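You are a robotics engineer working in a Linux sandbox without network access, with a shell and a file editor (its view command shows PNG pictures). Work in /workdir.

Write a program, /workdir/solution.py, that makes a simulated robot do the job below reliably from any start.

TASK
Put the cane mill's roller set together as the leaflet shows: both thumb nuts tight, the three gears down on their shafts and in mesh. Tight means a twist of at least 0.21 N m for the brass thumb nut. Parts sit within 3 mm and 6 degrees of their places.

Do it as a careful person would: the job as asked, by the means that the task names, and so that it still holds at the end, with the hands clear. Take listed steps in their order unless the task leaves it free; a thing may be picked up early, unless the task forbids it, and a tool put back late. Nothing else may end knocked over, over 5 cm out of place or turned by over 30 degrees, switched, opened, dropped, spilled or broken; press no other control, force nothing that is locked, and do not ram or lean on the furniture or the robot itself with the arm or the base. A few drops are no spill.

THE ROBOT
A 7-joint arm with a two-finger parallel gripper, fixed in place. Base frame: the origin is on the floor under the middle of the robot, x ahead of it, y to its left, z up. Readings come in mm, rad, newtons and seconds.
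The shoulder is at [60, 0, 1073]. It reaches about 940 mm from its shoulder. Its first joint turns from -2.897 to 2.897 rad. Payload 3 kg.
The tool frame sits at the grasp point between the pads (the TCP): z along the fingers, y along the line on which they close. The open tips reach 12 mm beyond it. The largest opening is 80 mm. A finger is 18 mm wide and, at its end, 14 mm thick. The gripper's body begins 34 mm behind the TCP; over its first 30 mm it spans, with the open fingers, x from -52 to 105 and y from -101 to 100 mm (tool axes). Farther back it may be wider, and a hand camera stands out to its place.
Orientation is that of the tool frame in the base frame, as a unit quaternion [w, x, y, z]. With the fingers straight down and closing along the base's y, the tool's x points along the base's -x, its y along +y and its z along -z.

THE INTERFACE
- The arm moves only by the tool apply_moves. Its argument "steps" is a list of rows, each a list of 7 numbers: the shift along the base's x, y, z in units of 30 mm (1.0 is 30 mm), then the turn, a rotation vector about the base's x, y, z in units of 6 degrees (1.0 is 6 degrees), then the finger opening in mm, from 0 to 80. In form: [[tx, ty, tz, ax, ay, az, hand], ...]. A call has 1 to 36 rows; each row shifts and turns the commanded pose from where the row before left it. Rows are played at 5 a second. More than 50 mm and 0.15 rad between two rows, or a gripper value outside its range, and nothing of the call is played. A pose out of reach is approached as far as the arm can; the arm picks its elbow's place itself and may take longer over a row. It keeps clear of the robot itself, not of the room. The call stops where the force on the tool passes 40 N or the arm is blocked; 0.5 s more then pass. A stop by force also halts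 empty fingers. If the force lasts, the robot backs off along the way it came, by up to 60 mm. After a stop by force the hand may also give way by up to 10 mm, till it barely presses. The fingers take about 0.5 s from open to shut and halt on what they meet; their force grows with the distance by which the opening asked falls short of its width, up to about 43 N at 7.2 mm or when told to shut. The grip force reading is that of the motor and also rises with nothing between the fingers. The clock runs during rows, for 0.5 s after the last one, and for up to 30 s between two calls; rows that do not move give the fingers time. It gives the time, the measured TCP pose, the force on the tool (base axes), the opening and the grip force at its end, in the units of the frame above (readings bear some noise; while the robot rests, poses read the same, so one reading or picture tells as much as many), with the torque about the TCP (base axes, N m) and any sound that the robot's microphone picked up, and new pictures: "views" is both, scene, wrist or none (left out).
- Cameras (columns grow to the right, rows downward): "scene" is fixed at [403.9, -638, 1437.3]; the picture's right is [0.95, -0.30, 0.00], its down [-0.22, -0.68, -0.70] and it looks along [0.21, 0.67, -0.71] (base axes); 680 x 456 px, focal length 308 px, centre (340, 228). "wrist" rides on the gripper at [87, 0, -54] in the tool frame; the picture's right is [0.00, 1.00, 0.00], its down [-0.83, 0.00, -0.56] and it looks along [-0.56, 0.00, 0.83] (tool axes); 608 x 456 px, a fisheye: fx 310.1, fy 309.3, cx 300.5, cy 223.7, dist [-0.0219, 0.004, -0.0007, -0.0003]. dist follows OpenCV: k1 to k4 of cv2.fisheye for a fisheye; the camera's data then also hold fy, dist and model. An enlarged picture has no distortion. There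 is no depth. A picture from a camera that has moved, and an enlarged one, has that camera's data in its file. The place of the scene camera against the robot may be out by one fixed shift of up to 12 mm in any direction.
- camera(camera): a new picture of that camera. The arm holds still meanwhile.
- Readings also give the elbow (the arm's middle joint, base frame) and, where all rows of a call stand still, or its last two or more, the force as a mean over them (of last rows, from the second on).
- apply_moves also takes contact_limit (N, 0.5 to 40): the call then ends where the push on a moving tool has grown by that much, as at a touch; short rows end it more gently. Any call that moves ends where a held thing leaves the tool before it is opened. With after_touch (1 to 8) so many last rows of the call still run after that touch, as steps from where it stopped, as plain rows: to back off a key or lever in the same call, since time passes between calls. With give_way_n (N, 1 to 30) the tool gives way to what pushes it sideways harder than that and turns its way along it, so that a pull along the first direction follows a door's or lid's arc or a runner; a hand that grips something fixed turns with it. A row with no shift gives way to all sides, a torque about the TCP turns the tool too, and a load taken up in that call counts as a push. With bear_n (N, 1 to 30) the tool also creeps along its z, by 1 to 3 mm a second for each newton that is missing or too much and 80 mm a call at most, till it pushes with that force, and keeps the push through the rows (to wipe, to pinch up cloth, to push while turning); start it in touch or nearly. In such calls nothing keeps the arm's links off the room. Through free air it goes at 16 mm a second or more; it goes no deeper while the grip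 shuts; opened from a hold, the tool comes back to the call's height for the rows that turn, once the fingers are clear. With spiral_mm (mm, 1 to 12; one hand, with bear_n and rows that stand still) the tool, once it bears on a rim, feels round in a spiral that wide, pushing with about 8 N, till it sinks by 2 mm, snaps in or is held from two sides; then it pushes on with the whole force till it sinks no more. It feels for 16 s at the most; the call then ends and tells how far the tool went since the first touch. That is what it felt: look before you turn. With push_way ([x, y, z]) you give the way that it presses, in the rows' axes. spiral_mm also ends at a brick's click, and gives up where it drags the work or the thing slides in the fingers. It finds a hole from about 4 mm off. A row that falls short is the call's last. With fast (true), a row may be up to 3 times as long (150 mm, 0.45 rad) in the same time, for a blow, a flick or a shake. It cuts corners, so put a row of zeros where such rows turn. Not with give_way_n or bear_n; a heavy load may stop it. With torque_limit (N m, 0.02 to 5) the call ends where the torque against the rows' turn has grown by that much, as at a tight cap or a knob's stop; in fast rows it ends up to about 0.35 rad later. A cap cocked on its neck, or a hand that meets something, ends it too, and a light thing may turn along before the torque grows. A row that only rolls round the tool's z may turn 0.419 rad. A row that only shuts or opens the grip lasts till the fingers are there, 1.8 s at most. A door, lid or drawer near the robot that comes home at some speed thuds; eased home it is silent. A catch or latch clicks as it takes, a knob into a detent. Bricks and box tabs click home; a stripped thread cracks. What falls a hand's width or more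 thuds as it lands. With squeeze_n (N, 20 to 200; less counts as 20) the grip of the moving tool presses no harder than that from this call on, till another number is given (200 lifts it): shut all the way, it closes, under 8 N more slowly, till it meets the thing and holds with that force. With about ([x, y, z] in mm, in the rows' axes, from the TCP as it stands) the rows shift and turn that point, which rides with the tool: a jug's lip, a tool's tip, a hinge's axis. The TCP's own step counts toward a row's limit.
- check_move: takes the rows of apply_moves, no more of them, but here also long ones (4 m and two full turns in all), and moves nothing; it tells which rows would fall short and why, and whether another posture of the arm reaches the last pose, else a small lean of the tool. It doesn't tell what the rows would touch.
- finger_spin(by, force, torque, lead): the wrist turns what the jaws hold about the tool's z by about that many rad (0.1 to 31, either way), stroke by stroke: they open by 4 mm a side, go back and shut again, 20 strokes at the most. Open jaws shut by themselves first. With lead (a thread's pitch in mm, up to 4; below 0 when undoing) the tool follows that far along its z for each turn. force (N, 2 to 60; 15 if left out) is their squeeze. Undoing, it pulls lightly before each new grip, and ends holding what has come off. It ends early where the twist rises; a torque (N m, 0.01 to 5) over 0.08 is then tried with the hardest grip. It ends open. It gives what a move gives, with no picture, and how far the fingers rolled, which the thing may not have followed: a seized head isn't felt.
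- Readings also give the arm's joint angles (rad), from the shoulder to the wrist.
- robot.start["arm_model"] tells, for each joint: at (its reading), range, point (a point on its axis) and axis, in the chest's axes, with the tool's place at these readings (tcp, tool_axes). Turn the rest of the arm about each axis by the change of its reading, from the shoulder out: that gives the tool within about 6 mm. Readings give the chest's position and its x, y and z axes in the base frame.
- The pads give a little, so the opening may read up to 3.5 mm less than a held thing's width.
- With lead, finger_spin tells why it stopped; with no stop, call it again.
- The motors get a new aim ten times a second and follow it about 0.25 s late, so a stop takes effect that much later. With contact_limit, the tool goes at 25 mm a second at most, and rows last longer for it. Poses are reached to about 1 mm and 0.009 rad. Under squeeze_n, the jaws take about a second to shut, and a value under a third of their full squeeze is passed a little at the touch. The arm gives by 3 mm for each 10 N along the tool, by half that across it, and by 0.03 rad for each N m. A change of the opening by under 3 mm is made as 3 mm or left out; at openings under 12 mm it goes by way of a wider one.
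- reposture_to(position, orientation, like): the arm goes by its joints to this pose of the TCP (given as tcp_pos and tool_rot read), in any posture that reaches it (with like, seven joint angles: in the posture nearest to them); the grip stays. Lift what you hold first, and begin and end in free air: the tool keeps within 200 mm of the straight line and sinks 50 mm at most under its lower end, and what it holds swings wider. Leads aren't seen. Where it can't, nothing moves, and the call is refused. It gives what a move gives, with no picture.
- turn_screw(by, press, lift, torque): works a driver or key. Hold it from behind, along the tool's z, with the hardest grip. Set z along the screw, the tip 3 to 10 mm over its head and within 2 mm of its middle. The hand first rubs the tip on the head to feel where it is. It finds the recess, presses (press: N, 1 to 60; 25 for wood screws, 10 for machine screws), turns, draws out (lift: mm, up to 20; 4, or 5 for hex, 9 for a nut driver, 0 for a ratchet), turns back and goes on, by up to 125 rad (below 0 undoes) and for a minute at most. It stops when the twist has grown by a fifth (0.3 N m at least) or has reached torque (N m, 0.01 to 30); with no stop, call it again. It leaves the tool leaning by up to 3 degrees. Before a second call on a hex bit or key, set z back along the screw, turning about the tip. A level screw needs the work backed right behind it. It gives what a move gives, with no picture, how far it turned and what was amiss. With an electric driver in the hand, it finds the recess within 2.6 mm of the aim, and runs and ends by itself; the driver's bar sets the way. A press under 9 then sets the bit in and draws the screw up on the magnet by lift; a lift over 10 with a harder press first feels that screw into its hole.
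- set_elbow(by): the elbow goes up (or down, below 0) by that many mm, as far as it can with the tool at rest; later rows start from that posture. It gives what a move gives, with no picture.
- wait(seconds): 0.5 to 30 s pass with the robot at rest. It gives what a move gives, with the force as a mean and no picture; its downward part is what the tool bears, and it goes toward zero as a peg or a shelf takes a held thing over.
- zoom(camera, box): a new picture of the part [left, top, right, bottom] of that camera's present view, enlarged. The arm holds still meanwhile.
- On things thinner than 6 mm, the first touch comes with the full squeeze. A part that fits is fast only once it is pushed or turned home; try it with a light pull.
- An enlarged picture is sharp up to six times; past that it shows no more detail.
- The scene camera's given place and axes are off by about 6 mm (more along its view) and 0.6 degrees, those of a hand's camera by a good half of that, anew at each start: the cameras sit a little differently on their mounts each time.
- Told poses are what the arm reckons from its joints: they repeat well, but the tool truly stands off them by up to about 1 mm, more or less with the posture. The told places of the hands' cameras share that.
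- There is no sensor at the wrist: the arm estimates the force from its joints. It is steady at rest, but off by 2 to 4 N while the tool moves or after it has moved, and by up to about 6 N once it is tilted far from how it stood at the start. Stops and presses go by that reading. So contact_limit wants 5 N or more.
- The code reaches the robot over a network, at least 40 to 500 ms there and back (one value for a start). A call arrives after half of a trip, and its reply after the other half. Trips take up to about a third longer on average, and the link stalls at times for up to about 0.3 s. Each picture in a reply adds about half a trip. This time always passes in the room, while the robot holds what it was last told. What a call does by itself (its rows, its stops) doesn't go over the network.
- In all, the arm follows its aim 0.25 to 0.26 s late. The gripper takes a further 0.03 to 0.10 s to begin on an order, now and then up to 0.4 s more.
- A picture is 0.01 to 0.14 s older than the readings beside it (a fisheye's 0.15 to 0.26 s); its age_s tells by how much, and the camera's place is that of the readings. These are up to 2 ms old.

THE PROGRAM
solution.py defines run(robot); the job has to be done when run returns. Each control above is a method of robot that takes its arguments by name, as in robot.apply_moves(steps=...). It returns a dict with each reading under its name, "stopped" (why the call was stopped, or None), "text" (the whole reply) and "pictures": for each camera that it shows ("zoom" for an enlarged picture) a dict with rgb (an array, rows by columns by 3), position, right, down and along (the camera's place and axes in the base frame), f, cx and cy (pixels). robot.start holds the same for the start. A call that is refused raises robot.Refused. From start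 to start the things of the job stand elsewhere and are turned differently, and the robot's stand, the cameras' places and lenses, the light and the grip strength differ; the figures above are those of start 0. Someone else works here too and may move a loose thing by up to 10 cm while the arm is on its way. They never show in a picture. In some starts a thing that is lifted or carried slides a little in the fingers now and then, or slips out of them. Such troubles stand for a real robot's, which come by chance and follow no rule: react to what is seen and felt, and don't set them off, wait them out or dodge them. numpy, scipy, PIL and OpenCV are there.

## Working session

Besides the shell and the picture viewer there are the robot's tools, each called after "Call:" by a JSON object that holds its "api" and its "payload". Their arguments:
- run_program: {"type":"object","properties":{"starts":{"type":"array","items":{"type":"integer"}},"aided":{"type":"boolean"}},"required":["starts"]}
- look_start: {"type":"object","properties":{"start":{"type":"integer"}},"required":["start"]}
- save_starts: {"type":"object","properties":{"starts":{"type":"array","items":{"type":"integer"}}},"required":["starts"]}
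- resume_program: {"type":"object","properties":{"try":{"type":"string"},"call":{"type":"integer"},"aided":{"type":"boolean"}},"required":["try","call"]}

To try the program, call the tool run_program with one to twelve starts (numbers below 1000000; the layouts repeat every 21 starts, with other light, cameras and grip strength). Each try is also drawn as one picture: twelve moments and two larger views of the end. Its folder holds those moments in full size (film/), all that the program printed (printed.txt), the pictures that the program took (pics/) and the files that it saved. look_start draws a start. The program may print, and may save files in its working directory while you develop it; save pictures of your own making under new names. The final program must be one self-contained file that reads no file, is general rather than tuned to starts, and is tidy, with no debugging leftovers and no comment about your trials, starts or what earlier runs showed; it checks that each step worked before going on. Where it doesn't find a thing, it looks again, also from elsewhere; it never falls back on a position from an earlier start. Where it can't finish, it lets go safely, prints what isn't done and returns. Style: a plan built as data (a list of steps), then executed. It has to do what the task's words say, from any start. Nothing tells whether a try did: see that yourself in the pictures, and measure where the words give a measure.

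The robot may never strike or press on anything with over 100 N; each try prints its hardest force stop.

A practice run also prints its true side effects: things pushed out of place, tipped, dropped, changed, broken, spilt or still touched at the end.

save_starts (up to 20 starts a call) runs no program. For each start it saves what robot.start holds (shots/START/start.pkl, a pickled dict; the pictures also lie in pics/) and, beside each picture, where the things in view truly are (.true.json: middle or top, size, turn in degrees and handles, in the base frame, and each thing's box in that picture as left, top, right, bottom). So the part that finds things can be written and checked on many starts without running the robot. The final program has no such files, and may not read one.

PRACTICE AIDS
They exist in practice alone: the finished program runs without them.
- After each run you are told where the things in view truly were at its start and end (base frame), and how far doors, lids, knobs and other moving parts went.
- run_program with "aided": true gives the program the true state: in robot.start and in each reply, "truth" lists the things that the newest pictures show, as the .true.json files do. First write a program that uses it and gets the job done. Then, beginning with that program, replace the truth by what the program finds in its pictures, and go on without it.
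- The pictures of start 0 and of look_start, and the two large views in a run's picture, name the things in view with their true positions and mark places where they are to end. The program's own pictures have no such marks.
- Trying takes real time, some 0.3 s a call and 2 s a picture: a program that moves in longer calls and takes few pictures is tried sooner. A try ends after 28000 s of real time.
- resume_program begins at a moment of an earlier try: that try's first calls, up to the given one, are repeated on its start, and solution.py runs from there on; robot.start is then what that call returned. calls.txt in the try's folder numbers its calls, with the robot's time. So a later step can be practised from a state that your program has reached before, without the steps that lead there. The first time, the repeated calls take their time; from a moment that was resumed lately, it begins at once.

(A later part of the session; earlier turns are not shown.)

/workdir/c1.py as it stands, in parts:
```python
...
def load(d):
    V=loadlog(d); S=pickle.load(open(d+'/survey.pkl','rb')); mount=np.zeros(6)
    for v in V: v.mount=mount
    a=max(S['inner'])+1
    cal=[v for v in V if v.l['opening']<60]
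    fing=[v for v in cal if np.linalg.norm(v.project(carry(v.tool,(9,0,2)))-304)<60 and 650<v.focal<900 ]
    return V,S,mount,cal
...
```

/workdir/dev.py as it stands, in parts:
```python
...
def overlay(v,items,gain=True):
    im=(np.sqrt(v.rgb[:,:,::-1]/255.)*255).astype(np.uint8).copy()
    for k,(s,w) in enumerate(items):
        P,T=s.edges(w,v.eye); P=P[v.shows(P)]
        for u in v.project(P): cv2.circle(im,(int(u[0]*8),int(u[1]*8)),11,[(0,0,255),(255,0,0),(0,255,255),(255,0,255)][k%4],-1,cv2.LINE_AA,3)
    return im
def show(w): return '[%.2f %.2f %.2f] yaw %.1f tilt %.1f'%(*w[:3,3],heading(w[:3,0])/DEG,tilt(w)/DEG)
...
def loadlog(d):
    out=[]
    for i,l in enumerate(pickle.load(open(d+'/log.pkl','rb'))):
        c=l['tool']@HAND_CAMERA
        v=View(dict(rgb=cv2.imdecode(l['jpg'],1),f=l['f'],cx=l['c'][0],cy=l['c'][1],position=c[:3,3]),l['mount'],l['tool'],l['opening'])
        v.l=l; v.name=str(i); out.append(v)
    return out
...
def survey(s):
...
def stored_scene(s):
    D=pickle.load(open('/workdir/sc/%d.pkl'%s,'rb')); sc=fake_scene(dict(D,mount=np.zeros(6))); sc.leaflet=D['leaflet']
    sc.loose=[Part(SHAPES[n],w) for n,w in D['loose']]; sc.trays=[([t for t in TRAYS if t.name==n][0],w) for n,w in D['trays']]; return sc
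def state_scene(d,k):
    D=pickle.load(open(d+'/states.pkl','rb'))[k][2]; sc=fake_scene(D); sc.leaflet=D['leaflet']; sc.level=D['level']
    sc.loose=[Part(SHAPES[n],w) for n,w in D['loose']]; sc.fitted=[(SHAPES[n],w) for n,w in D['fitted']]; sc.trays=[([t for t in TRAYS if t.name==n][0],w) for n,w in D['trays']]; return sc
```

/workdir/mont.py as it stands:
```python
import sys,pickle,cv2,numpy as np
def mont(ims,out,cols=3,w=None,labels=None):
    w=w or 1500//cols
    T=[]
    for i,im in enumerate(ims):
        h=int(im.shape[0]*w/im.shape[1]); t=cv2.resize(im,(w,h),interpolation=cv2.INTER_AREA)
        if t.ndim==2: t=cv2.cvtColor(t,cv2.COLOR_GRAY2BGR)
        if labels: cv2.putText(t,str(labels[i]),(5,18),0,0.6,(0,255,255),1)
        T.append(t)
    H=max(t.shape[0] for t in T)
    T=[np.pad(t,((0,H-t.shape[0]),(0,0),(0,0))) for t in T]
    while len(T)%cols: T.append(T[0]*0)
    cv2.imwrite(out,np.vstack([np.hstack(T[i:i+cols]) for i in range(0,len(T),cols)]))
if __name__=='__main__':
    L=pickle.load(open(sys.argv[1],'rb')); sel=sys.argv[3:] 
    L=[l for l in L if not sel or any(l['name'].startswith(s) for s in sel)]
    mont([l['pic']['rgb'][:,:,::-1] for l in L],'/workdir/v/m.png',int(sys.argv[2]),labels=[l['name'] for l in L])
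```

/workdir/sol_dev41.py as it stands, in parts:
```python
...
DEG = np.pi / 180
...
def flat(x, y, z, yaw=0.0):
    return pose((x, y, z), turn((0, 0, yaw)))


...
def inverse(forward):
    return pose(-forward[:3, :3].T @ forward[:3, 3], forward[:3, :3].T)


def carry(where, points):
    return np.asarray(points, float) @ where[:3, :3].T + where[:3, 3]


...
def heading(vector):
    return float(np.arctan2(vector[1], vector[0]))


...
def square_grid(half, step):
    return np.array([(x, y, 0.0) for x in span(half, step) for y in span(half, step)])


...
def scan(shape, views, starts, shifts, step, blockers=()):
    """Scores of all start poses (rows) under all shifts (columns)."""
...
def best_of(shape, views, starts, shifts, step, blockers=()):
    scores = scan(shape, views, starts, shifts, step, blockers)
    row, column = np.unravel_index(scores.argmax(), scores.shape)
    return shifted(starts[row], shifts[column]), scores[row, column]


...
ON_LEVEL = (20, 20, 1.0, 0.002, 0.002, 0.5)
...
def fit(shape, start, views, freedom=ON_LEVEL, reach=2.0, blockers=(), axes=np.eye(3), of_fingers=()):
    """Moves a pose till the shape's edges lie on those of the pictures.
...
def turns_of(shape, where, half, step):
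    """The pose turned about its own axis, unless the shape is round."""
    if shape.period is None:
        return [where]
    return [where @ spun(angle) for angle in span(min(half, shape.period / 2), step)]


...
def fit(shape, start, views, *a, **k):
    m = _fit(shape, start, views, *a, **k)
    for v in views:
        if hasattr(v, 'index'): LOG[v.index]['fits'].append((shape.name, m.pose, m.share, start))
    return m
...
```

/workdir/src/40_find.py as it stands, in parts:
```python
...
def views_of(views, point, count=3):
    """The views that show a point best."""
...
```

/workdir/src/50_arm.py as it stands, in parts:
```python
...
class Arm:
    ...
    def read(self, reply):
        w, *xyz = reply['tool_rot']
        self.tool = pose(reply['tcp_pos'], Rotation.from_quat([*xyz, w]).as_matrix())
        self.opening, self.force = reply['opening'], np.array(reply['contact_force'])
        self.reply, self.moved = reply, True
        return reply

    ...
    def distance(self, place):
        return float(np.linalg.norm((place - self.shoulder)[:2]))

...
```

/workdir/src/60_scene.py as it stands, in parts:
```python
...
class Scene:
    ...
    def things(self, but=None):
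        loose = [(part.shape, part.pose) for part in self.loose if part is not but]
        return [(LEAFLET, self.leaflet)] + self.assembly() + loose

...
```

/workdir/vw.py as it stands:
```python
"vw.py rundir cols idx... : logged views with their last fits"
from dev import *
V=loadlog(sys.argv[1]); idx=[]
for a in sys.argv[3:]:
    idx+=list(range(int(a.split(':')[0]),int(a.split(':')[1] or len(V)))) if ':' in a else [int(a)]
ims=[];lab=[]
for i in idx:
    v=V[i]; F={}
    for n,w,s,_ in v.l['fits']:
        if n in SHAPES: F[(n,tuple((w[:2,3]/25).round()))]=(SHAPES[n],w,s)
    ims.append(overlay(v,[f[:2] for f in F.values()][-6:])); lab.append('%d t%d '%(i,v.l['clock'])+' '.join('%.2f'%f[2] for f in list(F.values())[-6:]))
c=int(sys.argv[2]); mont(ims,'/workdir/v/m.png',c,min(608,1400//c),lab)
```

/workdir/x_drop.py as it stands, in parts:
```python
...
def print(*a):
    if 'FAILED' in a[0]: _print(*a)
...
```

```bash
cd /workdir && export OMP_NUM_THREADS=1 OPENBLAS_NUM_THREADS=1; awk '/^t1056 v146 sight/,/^t1090/' runs/045_start529/log.txt | cut -c1-220 | head -16; python3 - <<'E'
from dev import *
for s,p in ((523,(703,-40)),(528,(566,423)),(529,(684,-36)),(525,(630,-82)),(520,(491,-508)),(520,(530,-503)),(524,(551,418)),(523,(742,-7)),(526,(715,-100))):
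    sc=state_scene('runs/045_start%d'%s,-1); q=np.array([*p,750.])
    print(s,'frame',carry(inverse(sc.frame),q),'trays',[(t.name[0],carry(inverse(w),q).round()) for t,w in sc.trays],'r',round(sc.arm.distance(q)),'leaf',carry(inverse(sc.leaflet),q).round())
E
python3 vw.py runs/045_start523 4 108 109 110 111 2>&1 | tail -1; cp v/m.png v/a.png; python3 vw.py runs/045_start528 4 151 152 153 154; cp v/m.png v/b.png; python3 vw.py runs/045_start529 4 146 147 148 149; python3 -c "
import cv2,numpy as np
I=[cv2.imread('v/%s.png'%n) for n in 'abm']; print([i.shape for i in I]); im=np.vstack(I); cv2.imwrite('v/m.png',cv2.resize(im,None,fx=1300/im.shape[1],fy=1300/im.shape[1],interpolation=cv2.INTER_AREA))"
```

```text
t1056 v146 sight bush [684.10 -36.55 743.27] yaw 0.1 tilt 0.0 bb/0:0.89 bb/0:0.77 bb/1:0.77
t1058 v147 sight bush [684.10 -36.40 743.28] yaw 0.1 tilt 0.0 bb/0:0.89 bb/0:0.76 bb/0:0.76
t1058 v147 approach lean0 tw73 d548 lasting True op46
t1061 v147 play {'contact_limit': 10} [684.  -36.6 765.4] F[-0.3 -0.4  1.2] op46.0 g0  TOUCH
t1067 v147 play {'contact_limit': 20} [683.6 -36.3 859.8] F[ 0.9  1.  -1.7] op45.6 g0  
t1067 v147 recover 
t1076 v148 sight bush [683.89 -37.05 743.27] yaw 0.0 tilt 0.0 bb/0:0.89 bb/1:0.75 bb/1:0.75
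t1078 v149 sight bush [683.94 -37.06 743.29] yaw 0.0 tilt 0.0 bb/0:0.91 bb/0:0.78 bb/0:0.77
t1078 v149 approach lean0 tw-66 d548 lasting True op46
t1081 v149 play {'contact_limit': 10} [685.  -36.1 765.3] F[1.2 0.3 0.4] op45.6 g0  TOUCH
t1088 v149 play {'contact_limit': 20} [684.  -37.6 861.1] F[ 1.4  0.4 -1. ] op45.6 g0  
t1088 v149 recover 
t1095 v150 sight bush [684.04 -36.42 743.27] yaw 0.1 tilt 0.0 bb/0:0.88 bb/0:0.75 bb/0:0.74
t1098 v151 sight bush [684.09 -36.34 743.28] yaw 0.2 tilt 0.0 bb/0:0.89 bb/0:0.77 bb/0:0.77
t1098 v151 approach lean0 tw73 d548 lasting True op46
t1101 v151 play {'contact_limit': 10} [684.2 -36.4 765.7] F[1.4 0.6 1.4] op45.6 g0  TOUCH
523 frame [137.22   8.98   9.99] trays [('r', array([439.,  39.,  10.])), ('g', array([-168.,   80.,   10.]))] r 644 leaf [ 218. -177.    8.]
528 frame [-127.02    3.06   10.05] trays [('r', array([451.,  85.,  11.])), ('g', array([-187.,   78.,   11.]))] r 660 leaf [ 169. -162.    9.]
529 frame [-203.3    14.2    10.74] trays [('r', array([478.,  -6.,  11.])), ('g', array([-108.,   27.,   11.]))] r 625 leaf [ 200. -235.   11.]
525 frame [68.32 74.38  9.43] trays [('r', array([406., -66.,  10.])), ('g', array([-224.,  -17.,   10.]))] r 576 leaf [ 148. -273.    9.]
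520 frame [139.55  72.79  10.99] trays [('r', array([475.,  39.,  12.])), ('g', array([-159.,   26.,   11.]))] r 666 leaf [  45. -203.   11.]
520 frame [100.37  76.15  10.99] trays [('r', array([444.,  63.,  12.])), ('g', array([-193.,   45.,   11.]))] r 688 leaf [  17. -175.   11.]
524 frame [ 75.3  -36.33  10.18] trays [('r', array([399.,  58.,  11.])), ('g', array([-223.,   12.,   11.]))] r 645 leaf [  94. -162.    9.]
523 frame [96.72 40.12  9.99] trays [('r', array([406.,  78.,  10.])), ('g', array([-189.,  126.,   10.]))] r 682 leaf [ 185. -139.    8.]
526 frame [ 63.43 -15.45   9.79] trays [('r', array([362.,  29.,  11.])), ('g', array([-248.,   53.,   11.]))] r 663 leaf [  62. -154.    8.]
[(350, 1400, 3), (350, 1400, 3), (350, 1400, 3)]
```

View /workdir/v/m.png

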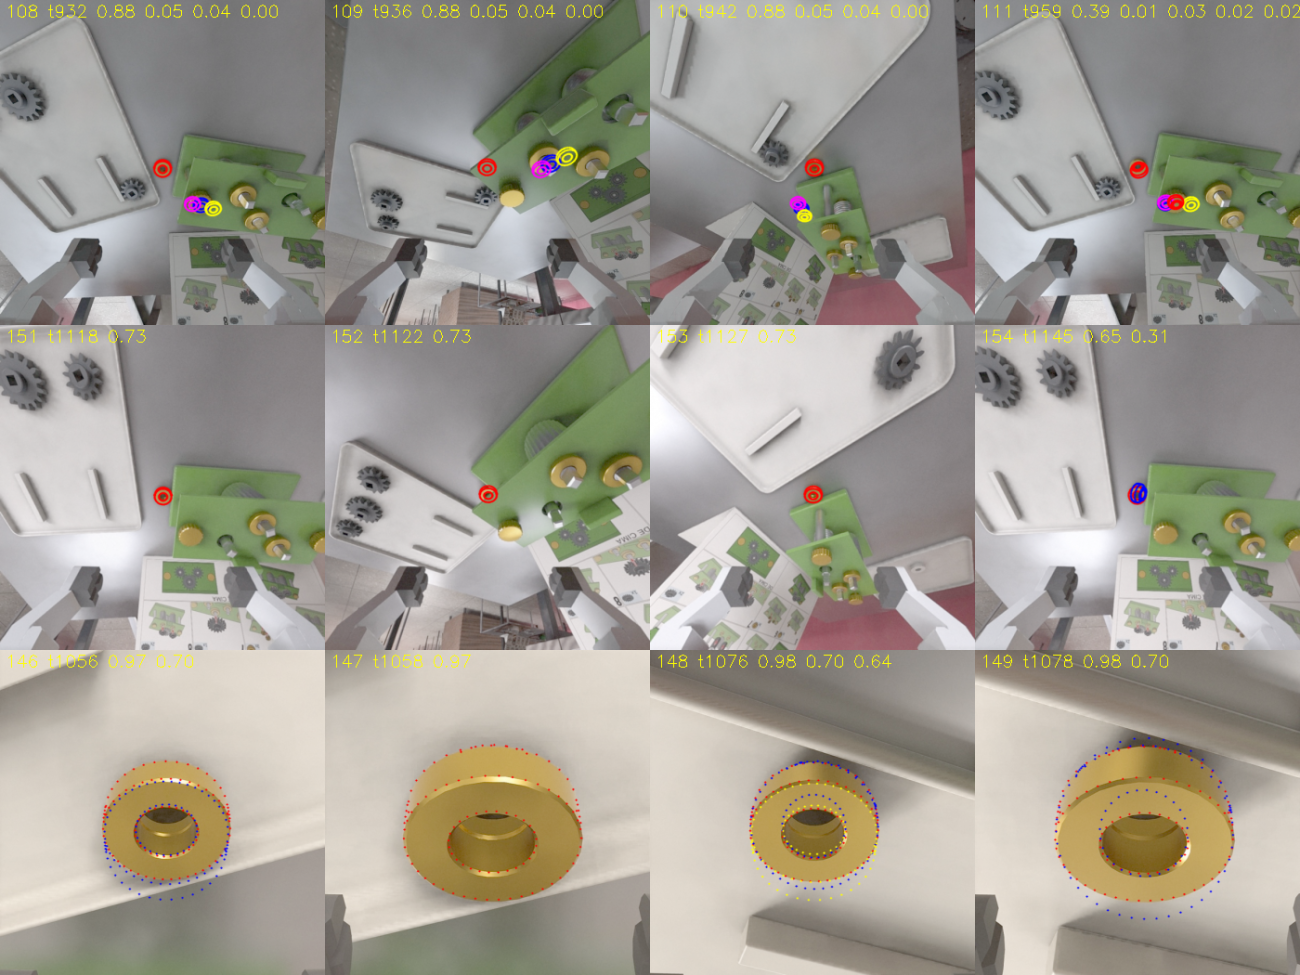

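```bash
cd /workdir && export OMP_NUM_THREADS=1 OPENBLAS_NUM_THREADS=1; python3 - <<'E'
from dev import *
import re
for d in sorted(glob.glob('runs/03[4579]_*')+glob.glob('runs/04[135]_*')):
    try: L=open(d+'/log.txt').read().split('\n')
    except: continue
    S=pickle.load(open(d+'/states.pkl','rb')); fr=S[0][2]['frame']; last=None
    for i,l in enumerate(L):
        m=re.match(r't(\d+) v\d+ sight (.*?) \[(.*?)\]',l)
        if m: last=(int(m[1]),m[2],np.array(m[3].split(),float))
        m=re.match(r't(\d+) v\d+ play .*? \[(.*?)\] F.*left the tool',l)
        if m and '(test)' not in l:
            p=np.array(m[2].split(),float)
            print(d[5:],last[1],'dt',int(m[1])-last[0],'moved %.0f'%np.linalg.norm((p-last[2])[:2]),'h%.0f'%(p[2]-740),'fr',carry(inverse(fr),p)[:2].round())
E
ls start0/pics runs/045_start529/film | head -30
```

```text
034_start45 small roller dt 14 moved 135 h260 fr [206.  86.]
035_start66 large roller dt 7 moved 96 h84 fr [ 21. 218.]
035_start66 large roller dt 24 moved 197 h266 fr [-5. 84.]
035_start78 small gear dt 4 moved 1 h60 fr [434. -28.]
035_start82 small roller dt 9 moved 15 h262 fr [-273. -195.]
037_start68 thumb nut dt 7 moved 64 h69 fr [152. 238.]
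039_start112 bearing plate dt 11 moved 93 h150 fr [119. 145.]
039_start120 small roller dt 5 moved 24 h60 fr [-334.   -6.]
039_start120 small roller dt 7 moved 97 h137 fr [  -1. -138.]
039_start120 small gear dt 4 moved 0 h59 fr [433. -30.]
041_start310 small gear dt 9 moved 166 h91 fr [268.  70.]
041_start310 small gear dt 5 moved 1 h60 fr [294.  73.]
041_start311 small roller dt 9 moved 115 h149 fr [ -84. -289.]
043_start336 large gear dt 4 moved 0 h59 fr [154. 297.]
043_start345 large gear dt 9 moved 132 h182 fr [ -90. -106.]
043_start351 bush dt 9 moved 62 h116 fr [245.  40.]
043_start353 bush dt 8 moved 90 h74 fr [140. 215.]
045_start521 bush dt 5 moved 13 h53 fr [ 92. 159.]
045_start522 bearing plate dt 5 moved 49 h66 fr [  -2. -386.]
045_start528 large roller dt 7 moved 96 h69 fr [ 20. 219.]
runs/045_start529/film:
00_0s.png
01_43s.png
02_126s.png
03_182s.png
04_285s.png
05_391s.png
06_593s.png
07_808s.png
08_991s.png
09_1158s.png
10_1360s.png
11_1496s.png

start0/pics:
000_scene.json
000_scene.png
000_wrist.json
000_wrist.png
```

```bash
cd /workdir && export OMP_NUM_THREADS=1 OPENBLAS_NUM_THREADS=1; python3 - <<'E'
from dev import *
T={520:(348,-582,-144),521:(711,-274,-97),522:(616,298,-44),523:(673,-223,-74),524:(676,234,-53),526:(669,-351,-88),527:(655,203,-45),528:(637,234,-47),529:(660,-153,-90)}
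for s,t in T.items():
    sc=state_scene('runs/045_start%d'%s,0); w=[w for a,w in sc.trays if a.name[0]=='g'][0]
    print(s,(w[:2,3]-t[:2]).round(1),round(heading(w[:3,0])/DEG-t[2],1))
for n,f in enumerate(('runs/045_start529/film/00_0s.png','runs/045_start529/film/07_808s.png','runs/045_start529/film/11_1496s.png')): print(cv2.imread(f).shape)
E
awk '/===== second thumb nut done/,/^t1056/' runs/045_start529/log.txt | grep -v " lower \| EXTRA\| measure " | cut -c1-200 | head -50
```

```text
520 [-1.2  3. ] -0.3
521 [-0.7  0.2] 0.1
522 [-0.4 -0.2] 0.3
523 [-0.9 -0. ] -0.2
524 [ 0.2 -0.4] 0.1
526 [0.4 1.3] -0.3
527 [-0.9 -0.3] -0.3
528 [ 0.  -0.3] 0.2
529 [-3.8  9. ] -0.4
(400, 640, 3)
(400, 640, 3)
(400, 640, 3)
t918 v123 carry_out ===== second thumb nut done; call 575 cpu 184 rss 338 dq -13
t924 v124 sight bush [629.95 -68.61 743.27] yaw -0.3 tilt 0.0 bb/0:0.89 bb/0:0.76 bb/0:0.76
t927 v125 sight bush [629.98 -68.53 743.28] yaw -0.6 tilt 0.0 bb/0:0.90 bb/0:0.77 bb/0:0.77
t927 v125 approach lean0 tw17 d498 lasting True op46
t929 v125 play {'contact_limit': 10} [630.2 -68.7 759.5] F[ 1.6  0.1 -1.1] op46.0 g0  
t930 v125 play {'squeeze_n': 200} [630.2 -68.8 759.7] F[ 1.7 -0.2 -1.2] op30.8 g36  
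t936 DROP bush [690.88 -31.63 864.27] yaw 11.7 tilt 0.2 over 124.9697988384055 in frame [-197.08   12.75  125.  ]
   truth [('brass bush', [684.0, -36.0, 751.0], 0), ('brass bush', [635.0, -186.0, 751.0], 0), ('brass bush', [630.0, -238.0, 751.0], 0)]
t940 v126 follow_frame TROUBLE the arm was stopped: the held thing left the tool (test) m
t945 v126 play {'contact_limit': 20} [710.4 -17.6 955.3] F[ 0.7  1.  -1.3] op39.9 g0  
t956 v129 search bush missing 0 ['[627.91 -238.90 745.64] yaw -0.0 tilt 0.0', '[633.48 -188.09 743.32] yaw -0.0 tilt 0.0', '[683.74 -37.22 743.50] yaw -0.1 tilt 0.0']
t956 v129 recover 
t961 v130 sight bush [634.61 -186.39 743.27] yaw -0.1 tilt 0.0 bb/0:0.92 bb/0:0.79 bb/0:0.79
t966 v131 sight bush [634.61 -186.31 743.28] yaw -0.2 tilt 0.0 bb/0:0.92 bb/0:0.79 bb/0:0.79
t966 v131 approach lean0 tw48 d527 lasting True op46
t968 v131 play {'contact_limit': 10} [ 634.5 -186.1  760.4] F[0.6 0.5 0.4] op46.0 g0  
t969 v131 play {'squeeze_n': 200} [ 634.6 -186.2  760.6] F[0.5 0.3 0.4] op30.8 g35  
t979 v133 follow_frame [769.51 149.30 739.26] yaw 69.3 tilt 0.0 sh0.92
t979 v134 remeasure [-1.27 20.30 22.27] yaw -72.8 tilt 0.0 sh0.96
t987 v136 play {'contact_limit': 6.5} [750.7 155.5 882.4] F[ 1.6  1.  -1. ] op30.8 g35  
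t989 v136 play {'contact_limit': 6.5} [750.8 155.4 873.6] F[ 1.2  0.8 -0.7] op30.8 g35  
t991 v136 play {'contact_limit': 6.5} [751.3 156.3 869.4] F[0.7 0.7 0.2] op30.8 g35  TOUCH
t995 v136 play {'contact_limit': 13} [751.2 156.7 866.7] F[ 3.3  1.7 -0.5] op30.4 g35  
t995 v136 stir 2.2
t995 v136 play {'contact_limit': 6.5} [750.9 156.9 866.2] F[3.3 1.8 0.1] op30.4 g35  
t1003 v136 play {'contact_limit': 10} [751.9 155.  874.8] F[1.7 0.9 0. ] op20.5 g0  TOUCH
t1006 v137 confirm [-0.2   0.15  0.01] tilt 0.0 m0.81
t1006 v137 carry_out ===== bush of the large roller done; call 636 cpu 195 rss 338 dq -7
t1012 v138 sight bush [629.32 -239.01 743.27] yaw -0.5 tilt 0.0 bb/0:0.89 bb/2:0.77 bb/2:0.77
t1015 v139 sight bush [629.40 -238.99 743.28] yaw -0.3 tilt 0.0 bb/0:0.89 bb/1:0.77 bb/2:0.76
t1015 v139 approach lean0 tw-27 d540 lasting True op46
t1018 v139 play {'contact_limit': 10} [ 628.7 -239.   760.2] F[ 1.5  0.6 -0.9] op46.4 g0  
t1019 v139 play {'squeeze_n': 200} [ 628.7 -238.9  760. ] F[ 1.4  0.6 -0.8] op30.8 g35  
t1030 v141 follow_frame [769.52 149.04 739.26] yaw 69.4 tilt 0.0 sh0.86
t1030 v142 remeasure [35.50 -16.13 22.23] yaw -46.4 tilt 0.0 sh0.98
t1038 v144 play {'contact_limit': 6.5} [796.7 176.3 882.3] F[ 0.9 -1.1 -1.8] op30.8 g35  
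t1040 v144 play {'contact_limit': 6.5} [796.4 176.5 873.4] F[ 0.6 -0.4 -2. ] op30.8 g35  
t1041 v144 play {'contact_limit': 6.5} [796.9 176.6 865.9] F[1.6 0.  0. ] op30.8 g35  
t1048 v144 play {'contact_limit': 10} [797.6 176.8 874.6] F[ 2.2  0.  -1.4] op19.8 g0  TOUCH
t1051 v145 confirm [ 0.   -0.02 -0.3 ] tilt 0.0 m0.84
t1051 v145 carry_out ===== bush of the first small roller done; call 666 cpu 201 rss 338 dq -8
t1056 v146 sight bush [684.10 -36.55 743.27] yaw 0.1 tilt 0.0 bb/0:0.89 bb/0:0.77 bb/1:0.77
```

View /workdir/runs/045_start529/film.png

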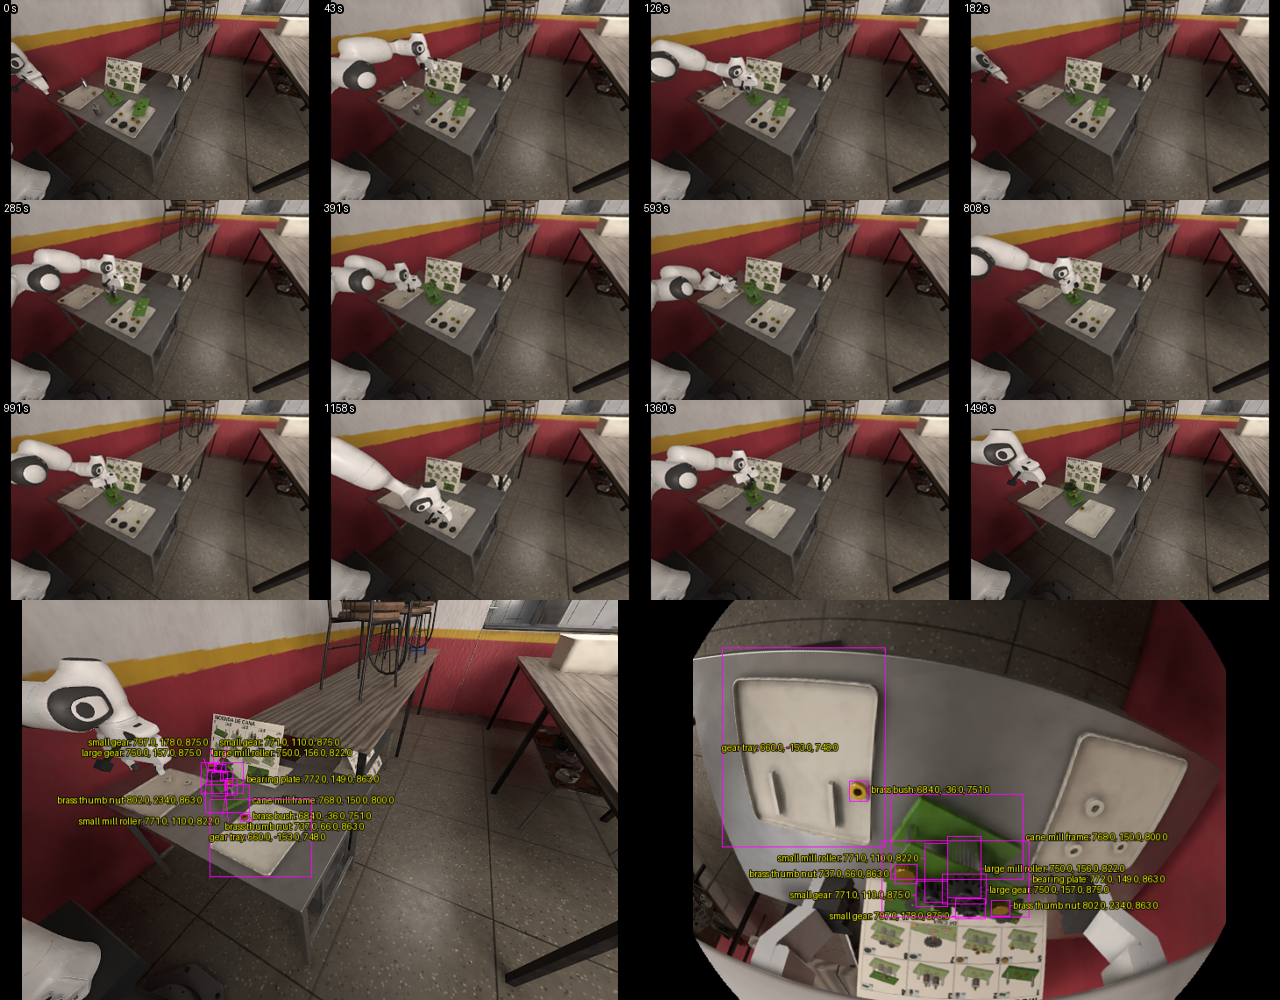

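```bash
cd /workdir && export OMP_NUM_THREADS=1 OPENBLAS_NUM_THREADS=1; grep -m1 "=====" runs/045_start529/log.txt | cut -c1-80; python3 - <<'E'
from dev import *
d='runs/045_start529'; V=loadlog(d); sc=state_scene(d,0); sh,w=[(a,w) for a,w in sc.trays if a.name[0]=='g'][0]
for v in V: v.mount=sc.arm.mount
S=[v for v in V[:24] if v.l['opening']>70 and any(f[0]=='gear tray' for f in v.l['fits'])]
for v in S: print(v.name,[(show(f[1]),round(f[2],2)) for f in v.l['fits'] if f[0]=='gear tray'][:4])
true=flat(660,-153,sc.level,-np.pi/2)
vs=views_of(S,true[:3,3]); print([v.name for v in vs]); B=sc.things()
for g in (true,w):
    m=fit(sh,g,vs,ON_LEVEL,1.5,B); print(show(m.pose),m.share,[scan(sh,vs,[m.pose],np.zeros((1,3)),st,B)[0,0].round(2) for st in (1,2.5,6)])
ims=[overlay(v,[(sh,w),(sh,true)]) for v in vs[:2]]; cv2.imwrite('v/m.png',np.hstack(ims))
E
```

```text
t64 v18 carry_out ===== find the frame and the parts done; call 50 cpu 71 rss 33
3 [('[658.54 -77.05 739.04] yaw -88.9 tilt 0.0', np.float64(0.31))]
4 [('[656.22 -143.98 738.79] yaw -90.4 tilt 0.0', np.float64(0.5)), ('[655.35 -221.42 739.89] yaw -89.7 tilt 0.0', np.float64(0.44)), ('[658.54 -77.05 739.04] yaw -88.9 tilt 0.0', np.float64(0.31)), ('[684.25 -221.46 739.69] yaw -89.6 tilt 0.0', np.float64(0.31))]
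14 [('[656.22 -143.98 738.79] yaw -90.4 tilt 0.0', np.float64(0.5)), ('[655.35 -221.42 739.89] yaw -89.7 tilt 0.0', np.float64(0.44)), ('[684.25 -221.46 739.69] yaw -89.6 tilt 0.0', np.float64(0.31))]
15 [('[656.22 -143.98 738.79] yaw -90.4 tilt 0.0', np.float64(0.5)), ('[655.35 -221.42 739.89] yaw -89.7 tilt 0.0', np.float64(0.44)), ('[658.54 -77.05 739.04] yaw -88.9 tilt 0.0', np.float64(0.31)), ('[684.25 -221.46 739.69] yaw -89.6 tilt 0.0', np.float64(0.31))]
['15', '14', '4']
[660.28 -152.45 739.16] yaw -90.1 tilt 0.0 0.45808383233532934 [np.float64(0.46), np.float64(0.64), np.float64(0.71)]
[656.11 -144.03 738.58] yaw -90.3 tilt 0.1 0.5341246290801187 [np.float64(0.52), np.float64(0.55), np.float64(0.56)]
```

View /workdir/v/m.png

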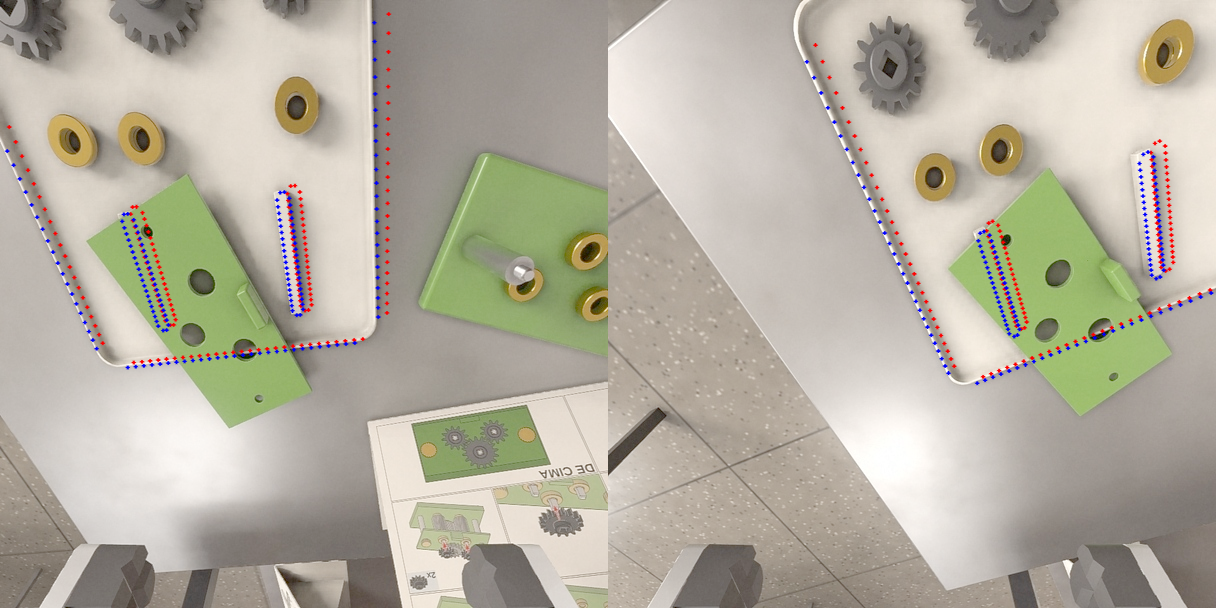

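```bash
cd /workdir && export OMP_NUM_THREADS=1 OPENBLAS_NUM_THREADS=1; cat > c49.py <<'E'
"tray fit variants against truth"
from dev import *
import time
T45={520:(348,-582,-144),521:(711,-274,-97),522:(616,298,-44),523:(673,-223,-74),524:(676,234,-53),526:(669,-351,-88),527:(655,203,-45),528:(637,234,-47),529:(660,-153,-90)}
def cases(ids):
    for s in ids:
        if s>100:
            d='runs/045_start%d'%s; V=loadlog(d); sc=state_scene(d,0)
            n=int([l for l in open(d+'/log.txt') if '=====' in l][0].split()[1][1:])
            for v in V: v.mount=sc.arm.mount
            yield s,sc,[v for v in V[:n+1] if v.l['opening']>70],{'gear tray':T45[s][:2]}
        else:
            S=survey(s); sc=stored_scene(s)
            yield s,sc,S['inner']+S['outer'],{t['name']:t['centre'][:2] for t in S['truth'] if 'tray' in t['name']}
if __name__=='__main__':
  for s,sc,views,T in cases(map(int,sys.argv[1:])):
    B=sc.things(); out=[]
    for sh,w in sc.trays:
        if sh.name not in T: continue
        e=lambda p:'%4.1f'%np.linalg.norm(p[:2,3]-T[sh.name]); r=[sh.name[0],e(w)]
        for n in (3,6):
          for step in (2.1,3):
            vs=views_of(views,w[:3,3],n)
            g,sco=best_of(sh,vs,turns_of(sh,flat(*w[:2,3],sc.level,heading(w[:3,0])),0.03,0.0075),square_grid(14,1),step,B); m=fit(sh,g,vs,ON_LEVEL,1,B)
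            r.append('[%s %s %.2f]'%(e(g),e(m.pose),sco))
        out.append(' '.join(r))
    print(s,' | '.join(out),flush=True)
E
(python3 c49.py 0 1 2 3 4 5 6 7 8 9 10 11 > /tmp/a.txt &) ; python3 c49.py 13 14 15 16 17 18 19 520 521 522 523 524 526 527 528 529 > /tmp/b.txt; sleep 20; cat /tmp/a.txt /tmp/b.txt
```

```text
0 r  1.7 [ 1.7  1.7 0.76] [ 1.7  1.7 0.76] [ 1.7  1.8 0.73] [ 1.7  1.8 0.74] | g  1.5 [ 0.9  0.3 0.70] [ 0.9  0.3 0.71] [ 0.9  0.2 0.71] [ 0.9  0.2 0.73]
1 r  1.1 [ 1.9  1.1 0.73] [ 1.9  1.1 0.74] [ 2.8  3.4 0.72] [ 2.8  3.4 0.73] | g  2.8 [ 2.8  2.8 0.72] [ 2.8  2.8 0.73] [ 3.5  2.9 0.71] [ 3.5  2.9 0.72]
2 r  2.2 [ 2.2  2.2 0.75] [ 1.6  2.2 0.75] [ 1.6  2.2 0.70] [ 1.6  2.2 0.71] | g  1.3 [ 1.3  1.3 0.71] [ 1.3  1.3 0.70] [ 1.3  1.3 0.71] [ 1.3  1.3 0.70]
3 r  1.0 [ 1.0  1.0 0.79] [ 1.0  1.0 0.78] [ 1.0  1.0 0.77] [ 1.0  1.0 0.77] | g  0.6 [ 1.3  0.6 0.74] [ 1.3  0.6 0.75] [ 1.3  1.1 0.76] [ 1.3  1.1 0.77]
4 r  2.4 [ 2.1  2.4 0.82] [ 2.1  2.4 0.82] [ 2.4  2.6 0.77] [ 2.4  2.6 0.78] | g  3.5 [ 1.7  1.2 0.74] [ 1.7  1.2 0.74] [ 2.7  1.4 0.75] [ 2.7  1.4 0.75]
5 r  4.9 [ 4.9  3.8 0.70] [ 5.2  4.2 0.71] [ 4.2  4.1 0.68] [ 4.2  4.1 0.69] | g  5.5 [ 5.5  5.5 0.68] [ 5.5  5.5 0.70] [ 4.5  4.5 0.69] [ 4.5  4.7 0.70]
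6 r  0.2 [ 0.2  0.2 0.83] [ 0.2  0.2 0.82] [ 0.2  0.2 0.80] [ 0.2  0.2 0.80] | g  0.8 [ 1.8  0.8 0.76] [ 1.8  0.8 0.77] [ 1.8  0.8 0.76] [ 1.8  0.8 0.77]
7 r  1.4 [ 1.4  1.4 0.81] [ 1.4  1.4 0.80] [ 1.4  1.5 0.80] [ 1.3  1.4 0.80] | g  1.7 [ 1.5  2.0 0.66] [ 1.5  1.3 0.68] [ 1.5  1.2 0.69] [ 1.5  1.2 0.70]
8 r  1.0 [ 1.0  1.0 0.83] [ 1.0  1.0 0.83] [ 1.0  1.0 0.80] [ 1.9  1.0 0.81] | g  0.7 [ 0.7  0.7 0.70] [ 1.9  1.8 0.70] [ 1.9  1.8 0.71] [ 1.9  1.8 0.71]
9 r  0.8 [ 0.8  0.8 0.75] [ 0.8  0.8 0.75] [ 1.8  0.9 0.71] [ 1.8  0.9 0.71] | g  2.1 [ 2.1  2.2 0.74] [ 2.1  2.2 0.74] [ 2.5  2.7 0.74] [ 2.5  2.7 0.75]
10 r  1.3 [ 2.0  1.3 0.81] [ 2.0  1.3 0.80] [ 1.3  1.3 0.77] [ 1.3  1.3 0.78] | g  1.4 [ 1.4  1.4 0.75] [ 1.4  1.4 0.75] [ 1.4  1.4 0.75] [ 1.4  1.4 0.75]
11 r  0.8 [ 0.8  0.8 0.78] [ 0.8  0.8 0.78] [ 0.8  0.9 0.76] [ 0.8  0.9 0.76] | g  1.5 [ 1.5  1.5 0.75] [ 1.5  1.5 0.75] [ 1.5  1.5 0.74] [ 1.5  1.5 0.74]
13 r  0.8 [ 0.8  0.8 0.77] [ 0.8  0.8 0.76] [ 0.8  0.8 0.74] [ 1.5  0.9 0.74] | g  1.4 [ 2.4  1.4 0.78] [ 2.4  1.4 0.79] [ 2.4  1.4 0.78] [ 2.4  1.4 0.79]
14 r  0.8 [ 0.8  0.8 0.79] [ 0.2  0.8 0.80] [ 0.2  0.8 0.78] [ 0.2  0.8 0.79] | g  0.2 [ 1.1  0.2 0.75] [ 0.2  0.2 0.75] [ 1.5  1.1 0.76] [ 1.5  1.1 0.75]
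15 r  1.3 [ 2.2  1.3 0.75] [ 2.2  1.3 0.75] [ 2.2  1.4 0.74] [ 2.2  1.4 0.74] | g  1.1 [ 1.1  1.1 0.74] [ 1.9  1.1 0.74] [ 2.5  1.9 0.75] [ 2.5  1.8 0.75]
16 r  1.7 [ 2.1  1.7 0.76] [ 2.1  1.7 0.77] [ 3.0  3.1 0.73] [ 3.0  3.1 0.74] | g  3.0 [ 3.0  3.0 0.69] [ 3.0  3.0 0.69] [ 3.8  4.9 0.70] [ 3.8  4.4 0.71]
17 r  2.0 [ 2.0  2.0 0.75] [ 2.0  2.0 0.75] [ 2.0  2.2 0.72] [ 2.0  2.2 0.73] | g  0.7 [ 0.7  0.7 0.77] [ 0.7  0.7 0.78] [ 0.7  0.7 0.76] [ 1.7  2.5 0.77]
18 r  0.5 [ 0.5  0.5 0.77] [ 0.5  0.5 0.77] [ 0.5  0.5 0.75] [ 0.5  0.5 0.75] | g  0.4 [ 1.0  0.4 0.76] [ 1.0  0.4 0.76] [ 1.8  2.7 0.77] [ 0.6  0.3 0.76]
19 r  0.9 [ 0.9  0.9 0.77] [ 0.9  0.9 0.77] [ 0.9  0.9 0.75] [ 1.9  1.0 0.75] | g  2.8 [ 2.3  2.3 0.74] [ 2.3  2.3 0.75] [ 2.3  2.3 0.74] [ 2.3  2.3 0.75]
520 g  3.2 [ 4.2  3.3 0.69] [ 4.2  3.3 0.70] [ 4.2  3.4 0.70] [ 4.2  3.4 0.70]
521 g  0.8 [ 0.8  0.8 0.79] [ 0.8  0.8 0.80] [ 0.8  0.9 0.78] [ 0.8  0.9 0.79]
522 g  0.4 [ 1.4  0.5 0.76] [ 1.4  0.5 0.76] [ 1.4  1.0 0.76] [ 1.4  1.0 0.76]
523 g  0.9 [ 1.9  1.6 0.74] [ 1.9  1.6 0.75] [ 1.9  1.0 0.75] [ 1.9  1.0 0.76]
524 g  0.4 [ 0.8  1.0 0.71] [ 0.8  1.0 0.71] [ 0.8  0.9 0.72] [ 0.8  0.9 0.72]
526 g  1.4 [ 1.4  1.4 0.71] [ 1.4  1.4 0.72] [ 1.4  1.4 0.71] [ 1.4  1.4 0.72]
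527 g  0.9 [ 0.9  0.9 0.73] [ 1.1  0.9 0.73] [ 0.9  0.9 0.73] [ 1.1  0.9 0.73]
528 g  0.3 [ 1.0  0.2 0.75] [ 1.0  0.2 0.75] [ 2.3  2.5 0.74] [ 1.0  0.2 0.74]
529 g  9.8 [ 2.9  4.0 0.74] [ 2.9  4.0 0.74] [ 2.9  3.9 0.76] [ 2.9  3.9 0.76]
```

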